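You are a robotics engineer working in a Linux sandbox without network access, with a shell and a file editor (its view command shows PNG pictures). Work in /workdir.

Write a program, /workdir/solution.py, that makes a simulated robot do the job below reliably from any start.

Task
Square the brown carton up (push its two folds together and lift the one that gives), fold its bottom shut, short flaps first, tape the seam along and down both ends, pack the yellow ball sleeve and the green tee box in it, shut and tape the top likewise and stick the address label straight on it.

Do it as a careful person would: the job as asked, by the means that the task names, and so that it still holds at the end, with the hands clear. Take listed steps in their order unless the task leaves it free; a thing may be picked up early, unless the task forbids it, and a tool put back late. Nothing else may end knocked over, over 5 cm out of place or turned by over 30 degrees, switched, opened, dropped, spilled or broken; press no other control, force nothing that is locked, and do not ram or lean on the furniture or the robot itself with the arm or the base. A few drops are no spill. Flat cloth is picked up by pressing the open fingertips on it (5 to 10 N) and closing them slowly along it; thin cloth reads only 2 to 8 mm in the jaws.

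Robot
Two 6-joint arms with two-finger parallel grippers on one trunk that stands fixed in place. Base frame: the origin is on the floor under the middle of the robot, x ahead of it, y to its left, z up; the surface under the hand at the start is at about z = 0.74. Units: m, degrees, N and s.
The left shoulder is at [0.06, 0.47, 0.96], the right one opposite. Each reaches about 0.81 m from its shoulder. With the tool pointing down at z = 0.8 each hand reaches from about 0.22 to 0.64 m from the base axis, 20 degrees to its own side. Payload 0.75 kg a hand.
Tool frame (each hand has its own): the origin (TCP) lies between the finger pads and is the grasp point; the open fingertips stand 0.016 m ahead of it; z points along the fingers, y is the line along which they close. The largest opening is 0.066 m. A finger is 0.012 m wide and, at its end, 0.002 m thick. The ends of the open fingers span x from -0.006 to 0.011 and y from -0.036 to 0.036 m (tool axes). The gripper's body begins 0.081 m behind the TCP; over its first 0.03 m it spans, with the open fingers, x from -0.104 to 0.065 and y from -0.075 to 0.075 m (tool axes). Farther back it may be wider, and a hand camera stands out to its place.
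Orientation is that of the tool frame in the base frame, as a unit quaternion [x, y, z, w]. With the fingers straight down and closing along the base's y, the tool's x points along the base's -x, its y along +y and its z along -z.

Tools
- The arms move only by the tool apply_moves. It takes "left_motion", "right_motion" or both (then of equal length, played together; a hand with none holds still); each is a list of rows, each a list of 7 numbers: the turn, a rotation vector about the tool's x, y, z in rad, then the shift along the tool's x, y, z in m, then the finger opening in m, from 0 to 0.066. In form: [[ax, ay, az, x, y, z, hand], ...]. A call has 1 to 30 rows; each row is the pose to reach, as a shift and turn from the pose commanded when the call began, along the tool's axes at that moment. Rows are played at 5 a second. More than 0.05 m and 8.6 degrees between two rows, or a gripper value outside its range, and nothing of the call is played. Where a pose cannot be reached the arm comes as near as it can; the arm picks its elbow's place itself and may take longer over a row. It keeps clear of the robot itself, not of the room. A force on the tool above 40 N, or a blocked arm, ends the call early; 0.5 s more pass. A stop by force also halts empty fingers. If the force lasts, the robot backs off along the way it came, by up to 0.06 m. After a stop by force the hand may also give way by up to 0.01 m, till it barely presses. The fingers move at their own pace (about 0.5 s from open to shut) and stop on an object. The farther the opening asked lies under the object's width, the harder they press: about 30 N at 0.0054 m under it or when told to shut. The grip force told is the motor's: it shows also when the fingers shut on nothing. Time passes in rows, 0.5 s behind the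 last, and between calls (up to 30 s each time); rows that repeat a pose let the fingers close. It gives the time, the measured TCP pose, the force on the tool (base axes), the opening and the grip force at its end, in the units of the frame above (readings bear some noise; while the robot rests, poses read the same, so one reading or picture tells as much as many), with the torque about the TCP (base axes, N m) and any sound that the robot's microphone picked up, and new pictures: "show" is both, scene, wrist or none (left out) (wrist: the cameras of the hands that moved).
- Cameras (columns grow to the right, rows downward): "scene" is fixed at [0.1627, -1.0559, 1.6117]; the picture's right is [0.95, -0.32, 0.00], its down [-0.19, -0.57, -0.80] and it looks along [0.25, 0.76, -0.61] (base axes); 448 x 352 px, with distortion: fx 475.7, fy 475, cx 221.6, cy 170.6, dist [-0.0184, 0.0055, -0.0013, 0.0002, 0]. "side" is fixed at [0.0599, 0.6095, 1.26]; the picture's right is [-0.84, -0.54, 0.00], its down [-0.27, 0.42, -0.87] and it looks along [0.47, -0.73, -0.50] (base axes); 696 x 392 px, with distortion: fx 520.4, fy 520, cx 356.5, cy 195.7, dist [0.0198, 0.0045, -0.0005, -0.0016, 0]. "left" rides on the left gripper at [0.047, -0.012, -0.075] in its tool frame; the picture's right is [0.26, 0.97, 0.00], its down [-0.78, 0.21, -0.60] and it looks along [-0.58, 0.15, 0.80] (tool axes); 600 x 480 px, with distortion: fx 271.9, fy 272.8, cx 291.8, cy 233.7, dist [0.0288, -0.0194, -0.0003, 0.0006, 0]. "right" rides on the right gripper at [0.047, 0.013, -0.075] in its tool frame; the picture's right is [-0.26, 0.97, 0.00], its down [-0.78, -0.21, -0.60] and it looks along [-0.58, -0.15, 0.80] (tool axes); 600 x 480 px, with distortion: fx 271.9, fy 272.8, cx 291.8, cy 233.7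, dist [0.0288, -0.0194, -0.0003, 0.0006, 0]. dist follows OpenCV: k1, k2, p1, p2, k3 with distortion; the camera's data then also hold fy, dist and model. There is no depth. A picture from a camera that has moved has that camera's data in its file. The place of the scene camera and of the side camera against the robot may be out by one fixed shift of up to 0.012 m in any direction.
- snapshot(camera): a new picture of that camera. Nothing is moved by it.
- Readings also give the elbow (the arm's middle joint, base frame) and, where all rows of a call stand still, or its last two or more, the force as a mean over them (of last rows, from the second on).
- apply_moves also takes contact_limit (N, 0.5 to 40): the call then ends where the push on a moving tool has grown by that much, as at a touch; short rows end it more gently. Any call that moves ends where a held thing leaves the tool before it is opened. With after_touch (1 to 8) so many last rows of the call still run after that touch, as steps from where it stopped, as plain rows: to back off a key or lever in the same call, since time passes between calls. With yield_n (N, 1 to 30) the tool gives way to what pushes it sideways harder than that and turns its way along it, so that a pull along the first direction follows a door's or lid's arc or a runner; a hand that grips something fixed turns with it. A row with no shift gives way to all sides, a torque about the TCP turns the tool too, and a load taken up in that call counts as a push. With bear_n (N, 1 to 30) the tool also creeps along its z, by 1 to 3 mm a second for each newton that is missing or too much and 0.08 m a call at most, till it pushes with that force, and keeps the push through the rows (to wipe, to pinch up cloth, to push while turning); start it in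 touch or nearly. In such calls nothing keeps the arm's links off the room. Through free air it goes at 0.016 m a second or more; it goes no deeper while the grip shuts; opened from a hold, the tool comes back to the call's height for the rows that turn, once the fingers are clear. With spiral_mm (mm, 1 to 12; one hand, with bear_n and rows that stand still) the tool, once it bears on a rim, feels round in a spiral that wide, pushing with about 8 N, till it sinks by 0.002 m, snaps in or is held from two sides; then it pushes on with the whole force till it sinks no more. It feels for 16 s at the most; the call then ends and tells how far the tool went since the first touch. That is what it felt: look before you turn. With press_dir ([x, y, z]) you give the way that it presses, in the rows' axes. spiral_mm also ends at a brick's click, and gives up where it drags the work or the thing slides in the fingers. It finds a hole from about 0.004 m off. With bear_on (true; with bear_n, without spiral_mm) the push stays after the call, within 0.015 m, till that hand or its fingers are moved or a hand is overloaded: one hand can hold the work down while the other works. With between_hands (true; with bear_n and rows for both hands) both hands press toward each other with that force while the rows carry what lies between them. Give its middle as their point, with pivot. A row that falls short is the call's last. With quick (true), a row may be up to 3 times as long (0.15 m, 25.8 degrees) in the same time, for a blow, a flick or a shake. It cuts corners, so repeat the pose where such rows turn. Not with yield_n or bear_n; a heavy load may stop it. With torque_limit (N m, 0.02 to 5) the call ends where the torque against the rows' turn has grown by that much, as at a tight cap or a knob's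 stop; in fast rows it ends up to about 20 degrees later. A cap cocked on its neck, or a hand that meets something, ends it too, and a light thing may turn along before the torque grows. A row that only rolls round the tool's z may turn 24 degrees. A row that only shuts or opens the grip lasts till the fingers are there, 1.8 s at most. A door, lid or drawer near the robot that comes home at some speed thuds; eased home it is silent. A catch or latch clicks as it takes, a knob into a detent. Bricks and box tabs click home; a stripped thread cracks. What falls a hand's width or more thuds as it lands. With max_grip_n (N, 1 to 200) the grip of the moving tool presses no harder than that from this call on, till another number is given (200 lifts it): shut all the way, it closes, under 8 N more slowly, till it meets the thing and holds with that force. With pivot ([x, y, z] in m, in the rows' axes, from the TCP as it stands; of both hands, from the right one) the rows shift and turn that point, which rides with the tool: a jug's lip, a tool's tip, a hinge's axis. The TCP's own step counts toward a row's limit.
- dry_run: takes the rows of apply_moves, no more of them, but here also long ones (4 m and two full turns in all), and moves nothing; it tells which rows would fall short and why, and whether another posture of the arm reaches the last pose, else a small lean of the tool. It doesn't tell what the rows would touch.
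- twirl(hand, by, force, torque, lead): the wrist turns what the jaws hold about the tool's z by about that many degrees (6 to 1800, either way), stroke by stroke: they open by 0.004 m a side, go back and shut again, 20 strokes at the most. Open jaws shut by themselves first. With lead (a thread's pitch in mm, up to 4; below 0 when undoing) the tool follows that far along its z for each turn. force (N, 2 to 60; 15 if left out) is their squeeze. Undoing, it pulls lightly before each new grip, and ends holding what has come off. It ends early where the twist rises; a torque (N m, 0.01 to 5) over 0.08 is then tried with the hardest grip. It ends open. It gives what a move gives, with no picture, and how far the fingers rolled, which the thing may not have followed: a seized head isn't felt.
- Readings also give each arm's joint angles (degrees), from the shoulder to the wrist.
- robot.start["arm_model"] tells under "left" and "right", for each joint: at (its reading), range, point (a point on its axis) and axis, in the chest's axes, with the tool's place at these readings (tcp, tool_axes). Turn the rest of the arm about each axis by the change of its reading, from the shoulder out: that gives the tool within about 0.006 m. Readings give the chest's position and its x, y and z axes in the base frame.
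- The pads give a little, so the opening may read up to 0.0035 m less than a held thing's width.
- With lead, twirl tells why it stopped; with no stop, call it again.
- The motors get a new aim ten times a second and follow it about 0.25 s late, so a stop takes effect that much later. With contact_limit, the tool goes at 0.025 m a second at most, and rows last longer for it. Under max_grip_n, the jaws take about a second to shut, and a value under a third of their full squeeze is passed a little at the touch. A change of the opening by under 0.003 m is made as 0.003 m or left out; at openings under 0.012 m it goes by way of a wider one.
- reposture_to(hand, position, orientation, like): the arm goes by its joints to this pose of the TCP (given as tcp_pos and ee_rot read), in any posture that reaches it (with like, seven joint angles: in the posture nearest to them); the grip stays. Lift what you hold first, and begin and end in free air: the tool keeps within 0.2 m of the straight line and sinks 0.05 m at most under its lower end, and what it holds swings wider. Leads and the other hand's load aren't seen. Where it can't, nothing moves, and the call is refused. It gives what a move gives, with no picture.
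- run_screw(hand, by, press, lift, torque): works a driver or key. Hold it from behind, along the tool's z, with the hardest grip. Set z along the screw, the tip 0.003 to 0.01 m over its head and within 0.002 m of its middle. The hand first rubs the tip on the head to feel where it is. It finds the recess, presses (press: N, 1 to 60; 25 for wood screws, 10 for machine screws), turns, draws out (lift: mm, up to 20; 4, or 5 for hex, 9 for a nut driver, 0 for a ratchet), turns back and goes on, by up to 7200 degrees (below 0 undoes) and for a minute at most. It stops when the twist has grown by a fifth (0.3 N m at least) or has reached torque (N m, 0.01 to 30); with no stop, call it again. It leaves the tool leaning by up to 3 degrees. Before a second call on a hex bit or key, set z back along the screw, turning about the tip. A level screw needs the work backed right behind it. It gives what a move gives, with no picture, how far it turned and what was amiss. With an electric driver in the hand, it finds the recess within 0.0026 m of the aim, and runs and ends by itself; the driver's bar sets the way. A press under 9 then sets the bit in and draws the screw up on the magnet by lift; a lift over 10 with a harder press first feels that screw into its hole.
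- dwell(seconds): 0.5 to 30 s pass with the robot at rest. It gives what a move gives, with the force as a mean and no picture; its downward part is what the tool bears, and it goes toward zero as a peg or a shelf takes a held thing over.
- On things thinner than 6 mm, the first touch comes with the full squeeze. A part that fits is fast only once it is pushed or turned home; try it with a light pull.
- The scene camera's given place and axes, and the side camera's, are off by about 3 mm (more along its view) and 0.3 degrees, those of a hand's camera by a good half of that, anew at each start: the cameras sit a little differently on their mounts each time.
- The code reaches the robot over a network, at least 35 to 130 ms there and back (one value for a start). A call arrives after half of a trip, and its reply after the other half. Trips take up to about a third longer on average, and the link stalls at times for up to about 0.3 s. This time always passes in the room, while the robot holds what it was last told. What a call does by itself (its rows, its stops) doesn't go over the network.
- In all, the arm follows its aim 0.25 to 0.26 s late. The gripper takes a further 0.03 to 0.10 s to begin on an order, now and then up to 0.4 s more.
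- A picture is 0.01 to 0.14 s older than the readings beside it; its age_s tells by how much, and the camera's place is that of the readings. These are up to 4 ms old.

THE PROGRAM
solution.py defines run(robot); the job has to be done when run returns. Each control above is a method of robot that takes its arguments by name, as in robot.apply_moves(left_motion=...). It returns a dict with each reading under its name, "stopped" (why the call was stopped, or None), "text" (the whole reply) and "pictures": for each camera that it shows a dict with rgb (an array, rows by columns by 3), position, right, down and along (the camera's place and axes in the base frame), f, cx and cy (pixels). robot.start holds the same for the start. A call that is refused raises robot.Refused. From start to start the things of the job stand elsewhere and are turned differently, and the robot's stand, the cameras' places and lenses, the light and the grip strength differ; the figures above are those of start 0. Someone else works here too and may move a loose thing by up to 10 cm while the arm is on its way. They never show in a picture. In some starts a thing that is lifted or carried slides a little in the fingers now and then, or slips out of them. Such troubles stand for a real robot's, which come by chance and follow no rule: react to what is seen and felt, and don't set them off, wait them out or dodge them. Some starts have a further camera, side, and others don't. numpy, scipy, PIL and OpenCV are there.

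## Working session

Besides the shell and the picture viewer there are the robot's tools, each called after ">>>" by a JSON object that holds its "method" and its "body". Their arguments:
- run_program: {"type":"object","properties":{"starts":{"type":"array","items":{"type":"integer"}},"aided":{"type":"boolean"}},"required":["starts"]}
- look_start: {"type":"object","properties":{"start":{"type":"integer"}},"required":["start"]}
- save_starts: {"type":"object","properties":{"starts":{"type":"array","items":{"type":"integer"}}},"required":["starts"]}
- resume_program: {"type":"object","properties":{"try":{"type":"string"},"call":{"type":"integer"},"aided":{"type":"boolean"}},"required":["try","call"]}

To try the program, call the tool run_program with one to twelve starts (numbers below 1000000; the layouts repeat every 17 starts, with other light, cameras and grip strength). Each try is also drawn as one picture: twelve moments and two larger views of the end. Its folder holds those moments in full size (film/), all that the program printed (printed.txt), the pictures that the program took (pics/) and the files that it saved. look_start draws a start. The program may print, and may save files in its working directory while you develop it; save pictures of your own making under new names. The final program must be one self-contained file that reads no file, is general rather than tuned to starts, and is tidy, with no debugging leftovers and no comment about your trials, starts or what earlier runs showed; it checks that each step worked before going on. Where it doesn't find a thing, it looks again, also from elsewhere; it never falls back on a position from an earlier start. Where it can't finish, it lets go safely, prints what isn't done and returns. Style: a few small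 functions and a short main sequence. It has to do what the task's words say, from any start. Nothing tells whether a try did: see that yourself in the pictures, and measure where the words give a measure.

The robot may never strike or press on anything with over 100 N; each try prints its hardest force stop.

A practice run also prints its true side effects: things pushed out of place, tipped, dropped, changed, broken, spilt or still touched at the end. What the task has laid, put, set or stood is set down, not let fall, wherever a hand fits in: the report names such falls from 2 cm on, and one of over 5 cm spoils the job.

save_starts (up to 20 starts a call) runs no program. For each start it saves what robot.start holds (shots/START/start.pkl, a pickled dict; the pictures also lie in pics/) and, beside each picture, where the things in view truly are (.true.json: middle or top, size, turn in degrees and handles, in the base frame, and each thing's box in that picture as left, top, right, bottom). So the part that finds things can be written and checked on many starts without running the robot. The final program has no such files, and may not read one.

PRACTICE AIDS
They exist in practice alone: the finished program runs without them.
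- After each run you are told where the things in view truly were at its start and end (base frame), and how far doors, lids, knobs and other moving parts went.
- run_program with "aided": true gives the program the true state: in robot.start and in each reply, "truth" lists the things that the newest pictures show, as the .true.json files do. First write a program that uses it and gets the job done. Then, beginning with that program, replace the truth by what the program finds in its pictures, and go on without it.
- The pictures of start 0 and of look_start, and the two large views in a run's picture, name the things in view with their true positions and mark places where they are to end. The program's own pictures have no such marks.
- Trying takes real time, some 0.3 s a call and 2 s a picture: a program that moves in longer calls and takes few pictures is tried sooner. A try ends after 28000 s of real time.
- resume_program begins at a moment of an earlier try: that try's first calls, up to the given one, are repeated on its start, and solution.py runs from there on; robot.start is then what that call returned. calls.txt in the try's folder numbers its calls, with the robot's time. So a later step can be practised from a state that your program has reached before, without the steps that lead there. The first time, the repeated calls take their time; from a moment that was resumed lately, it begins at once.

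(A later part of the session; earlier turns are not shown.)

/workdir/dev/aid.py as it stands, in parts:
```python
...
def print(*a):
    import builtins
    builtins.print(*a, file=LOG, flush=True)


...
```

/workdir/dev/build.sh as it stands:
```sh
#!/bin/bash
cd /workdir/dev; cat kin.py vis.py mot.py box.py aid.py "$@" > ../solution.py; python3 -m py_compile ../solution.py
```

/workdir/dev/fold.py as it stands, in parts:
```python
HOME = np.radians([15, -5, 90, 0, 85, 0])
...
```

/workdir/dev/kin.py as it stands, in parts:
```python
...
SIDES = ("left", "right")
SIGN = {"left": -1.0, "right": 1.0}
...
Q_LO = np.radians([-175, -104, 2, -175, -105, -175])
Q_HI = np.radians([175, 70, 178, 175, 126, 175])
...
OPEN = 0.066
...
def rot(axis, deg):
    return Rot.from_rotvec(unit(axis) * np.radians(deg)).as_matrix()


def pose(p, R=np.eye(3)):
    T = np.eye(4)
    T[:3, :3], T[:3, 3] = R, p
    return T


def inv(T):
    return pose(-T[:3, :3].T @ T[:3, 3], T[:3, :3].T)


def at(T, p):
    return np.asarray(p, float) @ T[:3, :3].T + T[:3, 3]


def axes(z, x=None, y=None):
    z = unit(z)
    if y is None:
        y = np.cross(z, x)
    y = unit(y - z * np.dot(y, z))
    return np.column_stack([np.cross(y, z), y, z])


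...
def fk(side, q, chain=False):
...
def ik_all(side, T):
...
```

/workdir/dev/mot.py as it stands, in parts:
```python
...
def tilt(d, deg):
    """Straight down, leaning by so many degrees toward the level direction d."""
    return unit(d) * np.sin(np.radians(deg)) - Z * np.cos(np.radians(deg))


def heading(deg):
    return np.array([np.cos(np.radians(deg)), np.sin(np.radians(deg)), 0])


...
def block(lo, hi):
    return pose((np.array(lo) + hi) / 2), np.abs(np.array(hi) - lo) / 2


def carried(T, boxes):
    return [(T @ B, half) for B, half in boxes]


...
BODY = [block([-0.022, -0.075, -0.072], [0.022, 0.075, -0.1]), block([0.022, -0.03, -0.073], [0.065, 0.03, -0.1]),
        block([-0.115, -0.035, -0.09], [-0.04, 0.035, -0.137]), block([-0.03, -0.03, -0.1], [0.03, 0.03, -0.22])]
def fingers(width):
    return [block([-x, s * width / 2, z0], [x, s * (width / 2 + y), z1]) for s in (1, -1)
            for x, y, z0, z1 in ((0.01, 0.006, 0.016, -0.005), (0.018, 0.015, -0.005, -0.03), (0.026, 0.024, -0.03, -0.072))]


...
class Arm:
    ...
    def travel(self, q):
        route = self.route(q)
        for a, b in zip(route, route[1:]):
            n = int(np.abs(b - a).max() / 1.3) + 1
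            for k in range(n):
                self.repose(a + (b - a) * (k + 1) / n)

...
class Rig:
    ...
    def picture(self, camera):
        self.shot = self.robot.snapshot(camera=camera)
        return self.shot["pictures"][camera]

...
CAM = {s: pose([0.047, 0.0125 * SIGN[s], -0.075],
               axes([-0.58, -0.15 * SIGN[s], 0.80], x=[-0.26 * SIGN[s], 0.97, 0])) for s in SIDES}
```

```bash
cd /workdir/dev; cat > design.py <<'E'
exec(open('kin.py').read()+open('vis.py').read()+open('mot.py').read())
np.set_printoptions(precision=2,suppress=True,linewidth=200)
rng=np.random.default_rng(0)
s=rng.uniform(size=(40,2)); leaf=np.c_[0.72+0.16*s[:,0], -0.45+0.42*s[:,1], 0.76+0.24*s[:,0]]
tab=np.c_[rng.uniform(.35,.62,20),rng.uniform(-.35,.2,20),np.full(20,.76)]
P=np.vstack([leaf,tab])
def cam(side,q,x): return fk(side,q+x[:6])@CAM[side]@pose(x[9:12],Rot.from_rotvec(x[6:9]).as_matrix())
def proj(T,P):
    d=at(inv(T),P); return d[:,:2]/d[:,2:]*272, d[:,2]
def cand(side):
    while True:
        eye=np.array([rng.uniform(.15,.5),-SIGN[side]*rng.uniform(-.08,.6),rng.uniform(1.02,1.28)])
        tgt=np.array([rng.uniform(.45,.8),rng.uniform(-.35,.1),.78])
        T=pose(eye,axes(tgt-eye,x=Y)@rot(Z,rng.uniform(0,360))@rot(X,-20))@inv(CAM[side])
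        qs=ik_all(side,T)
        if not qs: continue
        q=qs[rng.integers(len(qs))]
        if np.minimum(q-Q_LO,Q_HI-q).min()<.25 or q[2]<.6 or abs(q[4])<.35 or abs(q[3])>1.7 or q[4]<-1.2: continue
        pts=np.vstack([at(B,np.array(list(product((-1,1),repeat=3)))*h) for B,h in carried(T,BODY+fingers(OPEN))])
        if pts[:,2].min()<.9 or pts[:,0].max()>.58 or (pts[:,1]*-SIGN[side]).min()<-.14: continue
        C=cam(side,q,np.zeros(12)); uv,z=proj(C,P)
        vis=(z>.1)&(np.abs(uv[:,0])<280)&(uv[:,1]>-225)&((uv[:,1]<-15)|((np.abs(uv[:,0])<70)&(uv[:,1]<150)))&(z<.65)
        if vis.sum()<22: continue
        Jx=np.stack([(proj(cam(side,q,1e-5*u),P)[0]-uv)/1e-5 for u in np.eye(12)],-1)
        Jp=np.stack([(proj(C,P+1e-5*u)[0]-uv)/1e-5 for u in np.eye(3)],-1)
        J=np.zeros((len(P),2,24)); J[:,:,12*(side=='right'):][:,:,:12]=Jx
        w=vis/0.7
        return dict(side=side,q=q,J=J*w[:,None,None],Jp=Jp*w[:,None,None],eye=eye,vis=vis.sum())
work=[]
while len(work)<60:
    side=SIDES[len(work)%2]
    T=pose([rng.uniform(.33,.55),-SIGN[side]*rng.uniform(-.05,.2),rng.uniform(.75,.98)],axes(tilt(heading(SIGN[side]*rng.uniform(20,110)),rng.uniform(0,80)),x=heading(rng.uniform(0,360))))
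    qs=ik_all(side,T)
    if qs:
        J=np.zeros((3,24)); J[:,12*(side=='right'):][:,:6]=np.stack([(fk(side,qs[0]+1e-5*u)-T)[:3,3]/1e-5 for u in np.eye(6)],-1); work.append(J)
work=np.vstack(work)
prior=np.diag(1/np.array(([.04]*6+[.003]*3+[.0017]*3)*2)**2)
def score(V):
    A=sum(np.einsum('nij,nik->jk',v['J'],v['J']) for v in V)+prior
    B=sum(np.einsum('nij,nik->njk',v['J'],v['Jp']) for v in V)
    D=sum(np.einsum('nij,nik->njk',v['Jp'],v['Jp']) for v in V)+np.eye(3)
    S=np.linalg.inv(A-np.einsum('nij,njk,nlk->il',B,np.linalg.inv(D),B))
    return 1000*np.sqrt(np.einsum('ij,jk,ik->i',work,S,work).mean()*3), S
C={s:[cand(s) for _ in range(400)] for s in SIDES}
for n in (6,8):
    V=[C[s][i] for s in SIDES for i in range(n)]; best=score(V)[0]; print('random',best)
    for it in range(3000):
        k=rng.integers(len(V)); W=list(V); W[k]=C[V[k]['side']][rng.integers(400)]
        sc=score(W)[0]
        if sc<best: best,V=sc,W
    print(n,best,np.degrees(np.sqrt(np.diag(score(V)[1])))[[*range(6),*range(12,18)]])
    for v in sorted(V,key=lambda v:(v['side'],v['q'][5])): print(v['side'],np.degrees(v['q']).round().astype(int).tolist(),v['eye'],v['vis'])
E
time python3 design.py
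```

```text
random 0.6914066824926588
6 0.329812194581136 [0.02 0.03 0.03 0.01 0.01 0.18 0.03 0.03 0.02 0.01 0.01 0.18]
left [34, 19, 88, 29, 38, -109] [0.49 0.19 1.03] 48
left [19, 8, 106, -96, -51, -106] [0.46 0.22 1.13] 37
left [-19, 11, 107, 76, 79, 3] [0.44 0.46 1.1 ] 29
left [61, -14, 143, 42, -29, 86] [0.24 0.17 1.08] 49
left [78, 15, 72, -33, 78, 124] [ 0.2  -0.01  1.13] 36
left [51, 49, 50, -2, 20, 145] [ 0.49 -0.08  1.04] 31
right [-2, -46, 155, -97, -42, -126] [ 0.26 -0.38  1.12] 55
right [-19, 15, 70, 47, 96, -71] [ 0.46 -0.54  1.15] 40
right [-66, -26, 141, 66, 93, 31] [ 0.24 -0.56  1.13] 52
right [72, -43, 145, -47, 44, 50] [ 0.16 -0.31  1.04] 49
right [66, 42, 36, -40, 107, 76] [ 0.31 -0.    1.08] 41
right [85, 6, 124, 86, -63, 84] [ 0.21 -0.09  1.08] 49
random 0.5580788707491043
8 0.2556872620230029 [0.01 0.03 0.03 0.01 0.01 0.17 0.02 0.03 0.02 0.01 0.01 0.17]
left [88, 21, 55, -59, 89, -140] [ 0.2  -0.02  1.27] 41
left [34, 19, 88, 29, 38, -109] [0.49 0.19 1.03] 48
left [32, -30, 149, -62, -21, -101] [0.3 0.3 1.1] 23
left [81, 41, 42, -51, 102, -66] [0.25 0.   1.13] 45
left [-3, -2, 122, 60, 71, 7] [0.35 0.36 1.07] 53
left [54, -4, 145, 8, -36, 109] [0.25 0.16 1.03] 54
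left [44, 40, 41, 29, 50, 119] [ 0.48 -0.02  1.17] 41
left [64, -1, 135, 23, -33, 154] [0.27 0.13 1.07] 41
right [-2, -46, 155, -97, -42, -126] [ 0.26 -0.38  1.12] 55
right [-14, 11, 98, 46, 74, -111] [ 0.46 -0.51  1.02] 34
right [77, 51, 48, -68, 101, -73] [0.3  0.01 1.05] 33
right [-87, -35, 147, 57, 110, 24] [ 0.17 -0.54  1.13] 45
right [-87, -35, 147, 57, 110, 24] [ 0.17 -0.54  1.13] 45
right [72, -43, 145, -47, 44, 50] [ 0.16 -0.31  1.04] 49
right [66, 42, 36, -40, 107, 76] [ 0.31 -0.    1.08] 41
right [11, 12, 88, 57, 68, 80] [ 0.49 -0.26  1.16] 26
real	0m10.949s
user	0m11.062s
sys	0m0.048s
```

```bash
cd /workdir/dev; python3 - <<'E'
src=open('design.py').read()
src=src[:src.index("C={s:")]
src=src.replace("def cand(side):","def cand(side,E=None,G=None,least=22):").replace("        T=pose(eye,axes","        if E is not None: eye,tgt=E+rng.normal(size=3)*.015,np.array(G)\n        T=pose(eye,axes").replace("vis.sum()<22","vis.sum()<least")
src+='''
spec={'left':[((.38,.42,1.2),(.45,.3,.74),0),((.42,.25,1.08),(.65,-.1,.8),15),((.24,.2,1.1),(.6,-.1,.78),15),((.2,0,1.15),(.62,-.15,.78),15),((.46,0,1.07),(.7,-.2,.8),15),((.33,-.03,1.2),(.46,-.15,.74),8),((.36,.13,1.1),(.45,.05,.74),5)],
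'right':[((.4,-.58,1.17),(.5,-.58,.74),0),((.42,-.48,1.08),(.68,-.2,.8),15),((.24,-.35,1.1),(.62,-.15,.78),15),((.2,-.08,1.15),(.62,-.15,.78),15),((.46,-.12,1.07),(.72,-.18,.8),15),((.33,0,1.17),(.48,0,.74),8),((.36,-.25,1.15),(.45,-.22,.74),5)]}
C=[[cand(s,np.array(e),g,l) for _ in range(25)] for s in SIDES for e,g,l in spec[s]]
V=[c[0] for c in C]
def total(V): return score(V)[0]+0.012*sum(np.abs(a['q']-b['q']).max() for a,b in zip(V,V[1:]) if a['side']==b['side'])
best=total(V)
for it in range(3000):
    k=rng.integers(len(V)); W=list(V); W[k]=C[k][rng.integers(25)]
    sc=total(W)
    if sc<best: best,V=sc,W
print(score(V)[0])
for s in SIDES: print(s,[np.degrees(v['q']).round().astype(int).tolist() for v in V if v['side']==s],[int(v['vis']) for v in V if v['side']==s])
'''
exec(src)
E
```

```text
0.4394923658166623
left [[0, 4, 77, 20, 105, 7], [10, 12, 112, 86, 57, 0], [60, -16, 146, 36, -27, 126], [70, 15, 69, -20, 62, 86], [56, 48, 37, -30, 56, -64], [70, 31, 48, -25, 76, -122], [58, 12, 84, -21, 68, -93]] [21, 52, 41, 54, 39, 18, 19]
right [[-9, -13, 98, -13, 77, -114], [-11, 2, 95, 37, 72, -60], [68, -35, 139, -57, 59, -25], [90, 16, 87, -64, 95, -88], [53, 46, 42, -51, 88, -56], [71, 20, 72, -34, 69, -149], [48, -12, 109, -22, 63, -133]] [13, 47, 38, 41, 28, 24, 18]
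```

```bash
cd /workdir/dev; cat > e3.py <<'E'


SURVEY = {"left": [[0, 4, 77, 20, 105, 7], [10, 12, 112, 86, 57, 0], [60, -16, 146, 36, -27, 126], [70, 15, 69, -20, 62, 86], [56, 48, 37, -30, 56, -64], [70, 31, 48, -25, 76, -122], [58, 12, 84, -21, 68, -93]],
          "right": [[-9, -13, 98, -13, 77, -114], [-11, 2, 95, 37, 72, -60], [68, -35, 139, -57, 59, -25], [90, 16, 87, -64, 95, -88], [53, 46, 42, -51, 88, -56], [71, 20, 72, -34, 69, -149], [48, -12, 109, -22, 63, -133]]}


def run(robot):
    import pickle
    r = Rig(robot)
    r.world["things"] = [block([0.2, -1, 0.7], [1, 1, 0.83]), block([0.66, -0.6, 0.7], [1, 0.3, 1.02])]
    out, tr = [], []
    state = lambda: {k: v for k, v in r.last.items() if k.startswith(SIDES)}
    def snap(c):
        p = r.picture(c); out.append((c, dict(p), state(), r.shot.get("truth")))
    for arm in r.arms: arm.travel(HOME)
    for arm in r.arms:
        for q in SURVEY[arm.side]:
            arm.travel(np.radians(q)); snap(arm.side)
        arm.travel(HOME)
    for c in robot.start["pictures"]: snap(c)
    pickle.dump((robot.start["truth"], out), open("cal.pkl", "wb"))
E
./build.sh hack.py fold.py e3.py; python3 mock.py ../runs/069_start13
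```

```text
MOCK ok 28 calls 56 s
```

>>> {"method": "run_program", "body": {"starts": [13,5,16,2], "aided": true}}

```text
start 13: the program ran to its end; ended at 42 s after 45 calls; force stops 0; side effects: none; picture: runs/071_start13/film.png
truly, at the start (base frame, m): brown carton middle [0.48, -0.225, 0.742], turned -90.0 degrees; yellow ball sleeve middle [0.494, 0.112, 0.763], turned -171.0 degrees; brown carton inside top [0.435, -0.225, 0.818], turned -90.0 degrees; green tee box middle [0.455, -0.009, 0.755], turned 73.0 degrees; address label middle [0.601, 0.03, 0.815], turned -90.0 degrees; brown carton back bottom flap middle [0.391, -0.375, 0.751], turned to 0.0 degrees (shut 90.0, open 0.0); brown carton front bottom flap middle [0.391, -0.225, 0.742], turned to 0.0 degrees (shut 90.0, open 0.0); brown carton left bottom flap middle [0.395, -0.195, 0.748], turned to 0.0 degrees (shut 90.0, open 0.0); brown carton right bottom flap middle [0.395, -0.405, 0.744], turned to -0.0 degrees (shut 90.0, open 0.0); brown carton back wall middle [0.48, -0.375, 0.751], turned to 178.0 degrees (shut 90.0, open 0.0); brown carton left wall middle [0.48, -0.195, 0.748], turned to 2.0 degrees (shut 90.0, open 0.0); brown carton right wall middle [0.48, -0.405, 0.744], turned to 2.0 degrees (shut 90.0, open 0.0); brown carton back top flap middle [0.569, -0.375, 0.751], turned to 0.0 degrees (shut 90.0, open 0.0); brown carton left top flap middle [0.565, -0.195, 0.748], turned to 0.0 degrees (shut 90.0, open 0.0); brown carton front top flap middle [0.569, -0.225, 0.742], turned to 0.0 degrees (shut 90.0, open 0.0); brown carton right top flap middle [0.565, -0.405, 0.744], turned to -0.0 degrees (shut 90.0, open 0.0)
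truly, at the end (base frame, m): brown carton middle [0.48, -0.225, 0.742], turned -90.0 degrees; yellow ball sleeve middle [0.494, 0.112, 0.763], turned -171.0 degrees; brown carton inside top [0.435, -0.225, 0.818], turned -90.0 degrees; green tee box middle [0.455, -0.009, 0.755], turned 73.0 degrees; address label middle [0.601, 0.03, 0.815], turned -90.0 degrees; brown carton back bottom flap middle [0.391, -0.375, 0.751], turned to 0.0 degrees (shut 90.0, open 0.0); brown carton back wall middle [0.48, -0.375, 0.751], turned to 178.0 degrees (shut 90.0, open 0.0); brown carton right bottom flap middle [0.395, -0.405, 0.744], turned to -0.0 degrees (shut 90.0, open 0.0); brown carton right wall middle [0.48, -0.405, 0.744], turned to 2.0 degrees (shut 90.0, open 0.0); brown carton back top flap middle [0.569, -0.375, 0.751], turned to 0.0 degrees (shut 90.0, open 0.0); brown carton right top flap middle [0.565, -0.405, 0.744], turned to -0.0 degrees (shut 90.0, open 0.0); brown carton front bottom flap middle [0.391, -0.225, 0.742], turned to 0.0 degrees (shut 90.0, open 0.0); brown carton left bottom flap middle [0.395, -0.195, 0.748], turned to 0.0 degrees (shut 90.0, open 0.0); brown carton left wall middle [0.48, -0.195, 0.748], turned to 2.0 degrees (shut 90.0, open 0.0); brown carton front top flap middle [0.569, -0.225, 0.742], turned to 0.0 degrees (shut 90.0, open 0.0); brown carton left top flap middle [0.565, -0.195, 0.748], turned to 0.0 degrees (shut 90.0, open 0.0)
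truly, parts that move: brown carton back bottom flap turns from 90 (shut) to 0 (open) degrees: 0 at the start, 0 to 0 on the way, 0 at the end; brown carton front bottom flap turns from 90 (shut) to 0 (open) degrees: 0 at the start, 0 to 0 on the way, 0 at the end; brown carton left bottom flap turns from 90 (shut) to 0 (open) degrees: 0 at the start, 0 to 0 on the way, 0 at the end; brown carton right bottom flap turns from 90 (shut) to 0 (open) degrees: -0 at the start, -0 to -0 on the way, -0 at the end; brown carton back wall turns from 90 (shut) to 0 (open) degrees: 178 at the start, 178 to 178 on the way, 178 at the end; brown carton left wall turns from 90 (shut) to 0 (open) degrees: 2 at the start, 2 to 2 on the way, 2 at the end; brown carton right wall turns from 90 (shut) to 0 (open) degrees: 2 at the start, 2 to 2 on the way, 2 at the end; brown carton back top flap turns from 90 (shut) to 0 (open) degrees: 0 at the start, 0 to 0 on the way, 0 at the end

start 5: the program ran to its end; ended at 46 s after 45 calls; force stops 0; side effects: none; picture: runs/071_start5/film.png
truly, at the start (base frame, m): brown carton middle [0.482, -0.173, 0.742], turned -90.0 degrees; yellow ball sleeve middle [0.285, 0.143, 0.763], turned -111.0 degrees; brown carton inside top [0.437, -0.173, 0.818], turned -90.0 degrees; green tee box middle [0.378, 0.068, 0.755], turned 93.0 degrees; address label middle [0.489, 0.018, 0.815], turned -87.0 degrees; label feeder middle [0.524, 0.019, 0.777], turned -87.0 degrees; brown carton left bottom flap middle [0.397, -0.143, 0.748], turned to 0.0 degrees (shut 90.0, open 0.0); brown carton front bottom flap middle [0.393, -0.174, 0.742], turned to 0.0 degrees (shut 90.0, open 0.0); brown carton back bottom flap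 middle [0.394, -0.324, 0.751], turned to 0.0 degrees (shut 90.0, open 0.0); brown carton right bottom flap middle [0.398, -0.354, 0.744], turned to -0.0 degrees (shut 90.0, open 0.0); brown carton left wall middle [0.482, -0.143, 0.748], turned to 2.0 degrees (shut 90.0, open 0.0); brown carton back wall middle [0.483, -0.323, 0.751], turned to 178.0 degrees (shut 90.0, open 0.0); brown carton right wall middle [0.483, -0.353, 0.744], turned to 2.0 degrees (shut 90.0, open 0.0); brown carton left top flap middle [0.567, -0.142, 0.748], turned to 0.0 degrees (shut 90.0, open 0.0); brown carton front top flap middle [0.571, -0.172, 0.742], turned to 0.0 degrees (shut 90.0, open 0.0); brown carton back top flap middle [0.572, -0.322, 0.751], turned to 0.0 degrees (shut 90.0, open 0.0)
truly, at the end (base frame, m): brown carton middle [0.482, -0.173, 0.742], turned -90.0 degrees; yellow ball sleeve middle [0.285, 0.143, 0.763], turned -111.0 degrees; brown carton inside top [0.437, -0.173, 0.818], turned -90.0 degrees; green tee box middle [0.378, 0.068, 0.755], turned 93.0 degrees; address label middle [0.489, 0.018, 0.815], turned -87.0 degrees; brown carton back bottom flap middle [0.394, -0.324, 0.751], turned to 0.0 degrees (shut 90.0, open 0.0); brown carton right bottom flap middle [0.398, -0.354, 0.744], turned to -0.0 degrees (shut 90.0, open 0.0); brown carton back wall middle [0.483, -0.323, 0.751], turned to 178.0 degrees (shut 90.0, open 0.0); brown carton right wall middle [0.483, -0.353, 0.744], turned to 2.0 degrees (shut 90.0, open 0.0); brown carton back top flap middle [0.572, -0.322, 0.751], turned to 0.0 degrees (shut 90.0, open 0.0); brown carton right top flap middle [0.568, -0.352, 0.744], turned to -0.0 degrees (shut 90.0, open 0.0); brown carton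 front bottom flap middle [0.393, -0.174, 0.742], turned to 0.0 degrees (shut 90.0, open 0.0); red tape gun middle [0.518, -0.584, 0.769], turned -7.0 degrees; brown carton left bottom flap middle [0.397, -0.143, 0.748], turned to 0.0 degrees (shut 90.0, open 0.0); brown carton left wall middle [0.482, -0.143, 0.748], turned to 2.0 degrees (shut 90.0, open 0.0); brown carton front top flap middle [0.571, -0.172, 0.742], turned to 0.0 degrees (shut 90.0, open 0.0)
truly, parts that move: brown carton left bottom flap turns from 90 (shut) to 0 (open) degrees: 0 at the start, 0 to 0 on the way, 0 at the end; brown carton front bottom flap turns from 90 (shut) to 0 (open) degrees: 0 at the start, 0 to 0 on the way, 0 at the end; brown carton back bottom flap turns from 90 (shut) to 0 (open) degrees: 0 at the start, 0 to 0 on the way, 0 at the end; brown carton right bottom flap turns from 90 (shut) to 0 (open) degrees: -0 at the start, -0 to -0 on the way, -0 at the end; brown carton left wall turns from 90 (shut) to 0 (open) degrees: 2 at the start, 2 to 2 on the way, 2 at the end; brown carton back wall turns from 90 (shut) to 0 (open) degrees: 178 at the start, 178 to 178 on the way, 178 at the end; brown carton right wall turns from 90 (shut) to 0 (open) degrees: 2 at the start, 2 to 2 on the way, 2 at the end; brown carton left top flap turns from 90 (shut) to 0 (open) degrees: 0 at the start, 0 to 0 on the way, 0 at the end

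start 16: the program ran to its end; ended at 45 s after 45 calls; force stops 0; side effects: none; picture: runs/071_start16/film.png
truly, at the start (base frame, m): brown carton middle [0.383, -0.335, 0.742], turned -61.0 degrees; yellow ball sleeve middle [0.389, 0.079, 0.763], turned -120.0 degrees; brown carton inside top [0.344, -0.357, 0.818], turned -61.0 degrees; green tee box middle [0.513, -0.139, 0.755], turned 81.0 degrees; address label middle [0.604, -0.099, 0.815], turned -81.0 degrees; brown carton left bottom flap middle [0.294, -0.35, 0.748], turned to 0.0 degrees (shut 90.0, open 0.0); brown carton front bottom flap middle [0.306, -0.378, 0.742], turned to 0.0 degrees (shut 90.0, open 0.0); brown carton left wall middle [0.369, -0.309, 0.748], turned to 2.0 degrees (shut 90.0, open 0.0); brown carton back bottom flap middle [0.378, -0.509, 0.751], turned to 0.0 degrees (shut 90.0, open 0.0); brown carton left top flap middle [0.443, -0.268, 0.748], turned to 0.0 degrees (shut 90.0, open 0.0); brown carton front top flap middle [0.461, -0.292, 0.742], turned to 0.0 degrees (shut 90.0, open 0.0); brown carton back wall middle [0.456, -0.466, 0.751], turned to 178.0 degrees (shut 90.0, open 0.0); brown carton right bottom flap middle [0.396, -0.534, 0.744], turned to -0.0 degrees (shut 90.0, open 0.0); brown carton right wall middle [0.47, -0.493, 0.744], turned to 2.0 degrees (shut 90.0, open 0.0); brown carton back top flap middle [0.534, -0.423, 0.751], turned to 0.0 degrees (shut 90.0, open 0.0); brown carton right top flap middle [0.545, -0.452, 0.744], turned to -0.0 degrees (shut 90.0, open 0.0)
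truly, at the end (base frame, m): brown carton middle [0.383, -0.335, 0.742], turned -61.0 degrees; yellow ball sleeve middle [0.389, 0.079, 0.763], turned -120.0 degrees; brown carton inside top [0.344, -0.357, 0.818], turned -61.0 degrees; green tee box middle [0.513, -0.139, 0.755], turned 81.0 degrees; address label middle [0.604, -0.099, 0.815], turned -81.0 degrees; brown carton left wall middle [0.369, -0.309, 0.748], turned to 2.0 degrees (shut 90.0, open 0.0); brown carton back wall middle [0.456, -0.466, 0.751], turned to 178.0 degrees (shut 90.0, open 0.0); brown carton left top flap middle [0.443, -0.268, 0.748], turned to 0.0 degrees (shut 90.0, open 0.0); brown carton front top flap middle [0.461, -0.292, 0.742], turned to 0.0 degrees (shut 90.0, open 0.0); brown carton back top flap middle [0.534, -0.423, 0.751], turned to 0.0 degrees (shut 90.0, open 0.0); brown carton left bottom flap middle [0.294, -0.35, 0.748], turned to 0.0 degrees (shut 90.0, open 0.0); brown carton front bottom flap middle [0.306, -0.378, 0.742], turned to 0.0 degrees (shut 90.0, open 0.0); brown carton back bottom flap middle [0.378, -0.509, 0.751], turned to 0.0 degrees (shut 90.0, open 0.0); brown carton right wall middle [0.47, -0.493, 0.744], turned to 2.0 degrees (shut 90.0, open 0.0); brown carton right top flap middle [0.545, -0.452, 0.744], turned to -0.0 degrees (shut 90.0, open 0.0); brown carton right bottom flap middle [0.396, -0.534, 0.744], turned to -0.0 degrees (shut 90.0, open 0.0)
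truly, parts that move: brown carton left bottom flap turns from 90 (shut) to 0 (open) degrees: 0 at the start, 0 to 0 on the way, 0 at the end; brown carton front bottom flap turns from 90 (shut) to 0 (open) degrees: 0 at the start, 0 to 0 on the way, 0 at the end; brown carton left wall turns from 90 (shut) to 0 (open) degrees: 2 at the start, 2 to 2 on the way, 2 at the end; brown carton back bottom flap turns from 90 (shut) to 0 (open) degrees: 0 at the start, 0 to 0 on the way, 0 at the end; brown carton left top flap turns from 90 (shut) to 0 (open) degrees: 0 at the start, 0 to 0 on the way, 0 at the end; brown carton front top flap turns from 90 (shut) to 0 (open) degrees: 0 at the start, 0 to 0 on the way, 0 at the end; brown carton back wall turns from 90 (shut) to 0 (open) degrees: 178 at the start, 178 to 178 on the way, 178 at the end; brown carton right bottom flap turns from 90 (shut) to 0 (open) degrees: -0 at the start, -0 to -0 on the way, -0 at the end

start 2: the program ran to its end; ended at 44 s after 45 calls; force stops 0; side effects: none; picture: runs/071_start2/film.png
truly, at the start (base frame, m): brown carton middle [0.462, -0.1, 0.742], turned -105.0 degrees; yellow ball sleeve middle [0.345, 0.113, 0.763], turned 105.0 degrees; brown carton inside top [0.419, -0.088, 0.818], turned -105.0 degrees; green tee box middle [0.462, 0.095, 0.755], turned 88.0 degrees; address label middle [0.522, 0.264, 0.815], turned -89.0 degrees; brown carton front bottom flap middle [0.376, -0.077, 0.742], turned to 0.0 degrees (shut 90.0, open 0.0); brown carton left bottom flap middle [0.388, -0.048, 0.748], turned to 0.0 degrees (shut 90.0, open 0.0); brown carton back bottom flap middle [0.337, -0.221, 0.751], turned to 0.0 degrees (shut 90.0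, open 0.0); brown carton left wall middle [0.47, -0.071, 0.748], turned to 2.0 degrees (shut 90.0, open 0.0); brown carton right bottom flap middle [0.333, -0.251, 0.744], turned to -0.0 degrees (shut 90.0, open 0.0); brown carton back wall middle [0.423, -0.245, 0.751], turned to 178.0 degrees (shut 90.0, open 0.0); label feeder middle [0.558, 0.265, 0.777], turned -89.0 degrees; brown carton right wall middle [0.415, -0.274, 0.744], turned to 2.0 degrees (shut 90.0, open 0.0); brown carton left top flap middle [0.552, -0.093, 0.748], turned to 0.0 degrees (shut 90.0, open 0.0); brown carton front top flap middle [0.548, -0.123, 0.742], turned to 0.0 degrees (shut 90.0, open 0.0); brown carton back top flap middle [0.508, -0.268, 0.751], turned to 0.0 degrees (shut 90.0, open 0.0)
truly, at the end (base frame, m): brown carton middle [0.462, -0.1, 0.742], turned -105.0 degrees; yellow ball sleeve middle [0.345, 0.113, 0.763], turned 105.0 degrees; brown carton inside top [0.419, -0.088, 0.818], turned -105.0 degrees; green tee box middle [0.462, 0.095, 0.755], turned 88.0 degrees; address label middle [0.522, 0.264, 0.815], turned -89.0 degrees; brown carton right wall middle [0.415, -0.274, 0.744], turned to 2.0 degrees (shut 90.0, open 0.0); label feeder middle [0.558, 0.265, 0.777], turned -89.0 degrees; brown carton back wall middle [0.423, -0.245, 0.751], turned to 178.0 degrees (shut 90.0, open 0.0); brown carton right top flap middle [0.497, -0.296, 0.744], turned to -0.0 degrees (shut 90.0, open 0.0); red tape gun middle [0.492, -0.525, 0.769], turned 5.0 degrees; brown carton back top flap middle [0.508, -0.268, 0.751], turned to 0.0 degrees (shut 90.0, open 0.0); brown carton right bottom flap middle [0.333, -0.251, 0.744], turned to -0.0 degrees (shut 90.0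, open 0.0); brown carton back bottom flap middle [0.337, -0.221, 0.751], turned to 0.0 degrees (shut 90.0, open 0.0)
truly, parts that move: brown carton front bottom flap turns from 90 (shut) to 0 (open) degrees: 0 at the start, 0 to 0 on the way, 0 at the end; brown carton left bottom flap turns from 90 (shut) to 0 (open) degrees: 0 at the start, 0 to 0 on the way, 0 at the end; brown carton back bottom flap turns from 90 (shut) to 0 (open) degrees: 0 at the start, 0 to 0 on the way, 0 at the end; brown carton left wall turns from 90 (shut) to 0 (open) degrees: 2 at the start, 2 to 2 on the way, 2 at the end; brown carton right bottom flap turns from 90 (shut) to 0 (open) degrees: -0 at the start, -0 to -0 on the way, -0 at the end; brown carton back wall turns from 90 (shut) to 0 (open) degrees: 178 at the start, 178 to 178 on the way, 178 at the end; brown carton right wall turns from 90 (shut) to 0 (open) degrees: 2 at the start, 2 to 2 on the way, 2 at the end; brown carton left top flap turns from 90 (shut) to 0 (open) degrees: 0 at the start, 0 to 0 on the way, 0 at the end
```

```bash
cd /workdir; ls; ls dev; wc -l dev/*.py
```

```text
__pycache__
dev
last.sh
mont.py
pics
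runs
sc.py
shots
solution.py
start0
v
aid.py
box.py
build.sh
c13.pkl
dbg.py
design.py
e1.py
e2.py
e3.py
e4.py
e5.py
fold.py
gun.py
hack.py
kin.py
label.py
mock.py
mot.py
old_back.py
old_fold.py
old_hold.py
pack.py
standup.py
t0.py
t1.py
t2.py
t3.py
t4.py
t5.py
t6.py
t7.py
t8.py
vis.py
viz.py
  109 dev/aid.py
   30 dev/box.py
   16 dev/dbg.py
   52 dev/design.py
   20 dev/e1.py
   47 dev/e2.py
   21 dev/e3.py
   12 dev/e4.py
   23 dev/e5.py
  145 dev/fold.py
  172 dev/gun.py
  139 dev/hack.py
  106 dev/kin.py
   21 dev/label.py
   31 dev/mock.py
  331 dev/mot.py
   32 dev/old_back.py
   70 dev/old_fold.py
   38 dev/old_hold.py
   38 dev/pack.py
   22 dev/standup.py
    6 dev/t0.py
   19 dev/t1.py
   20 dev/t2.py
   47 dev/t3.py
   32 dev/t4.py
   26 dev/t5.py
   22 dev/t6.py
   27 dev/t7.py
   21 dev/t8.py
  156 dev/vis.py
   23 dev/viz.py
 1874 total
```

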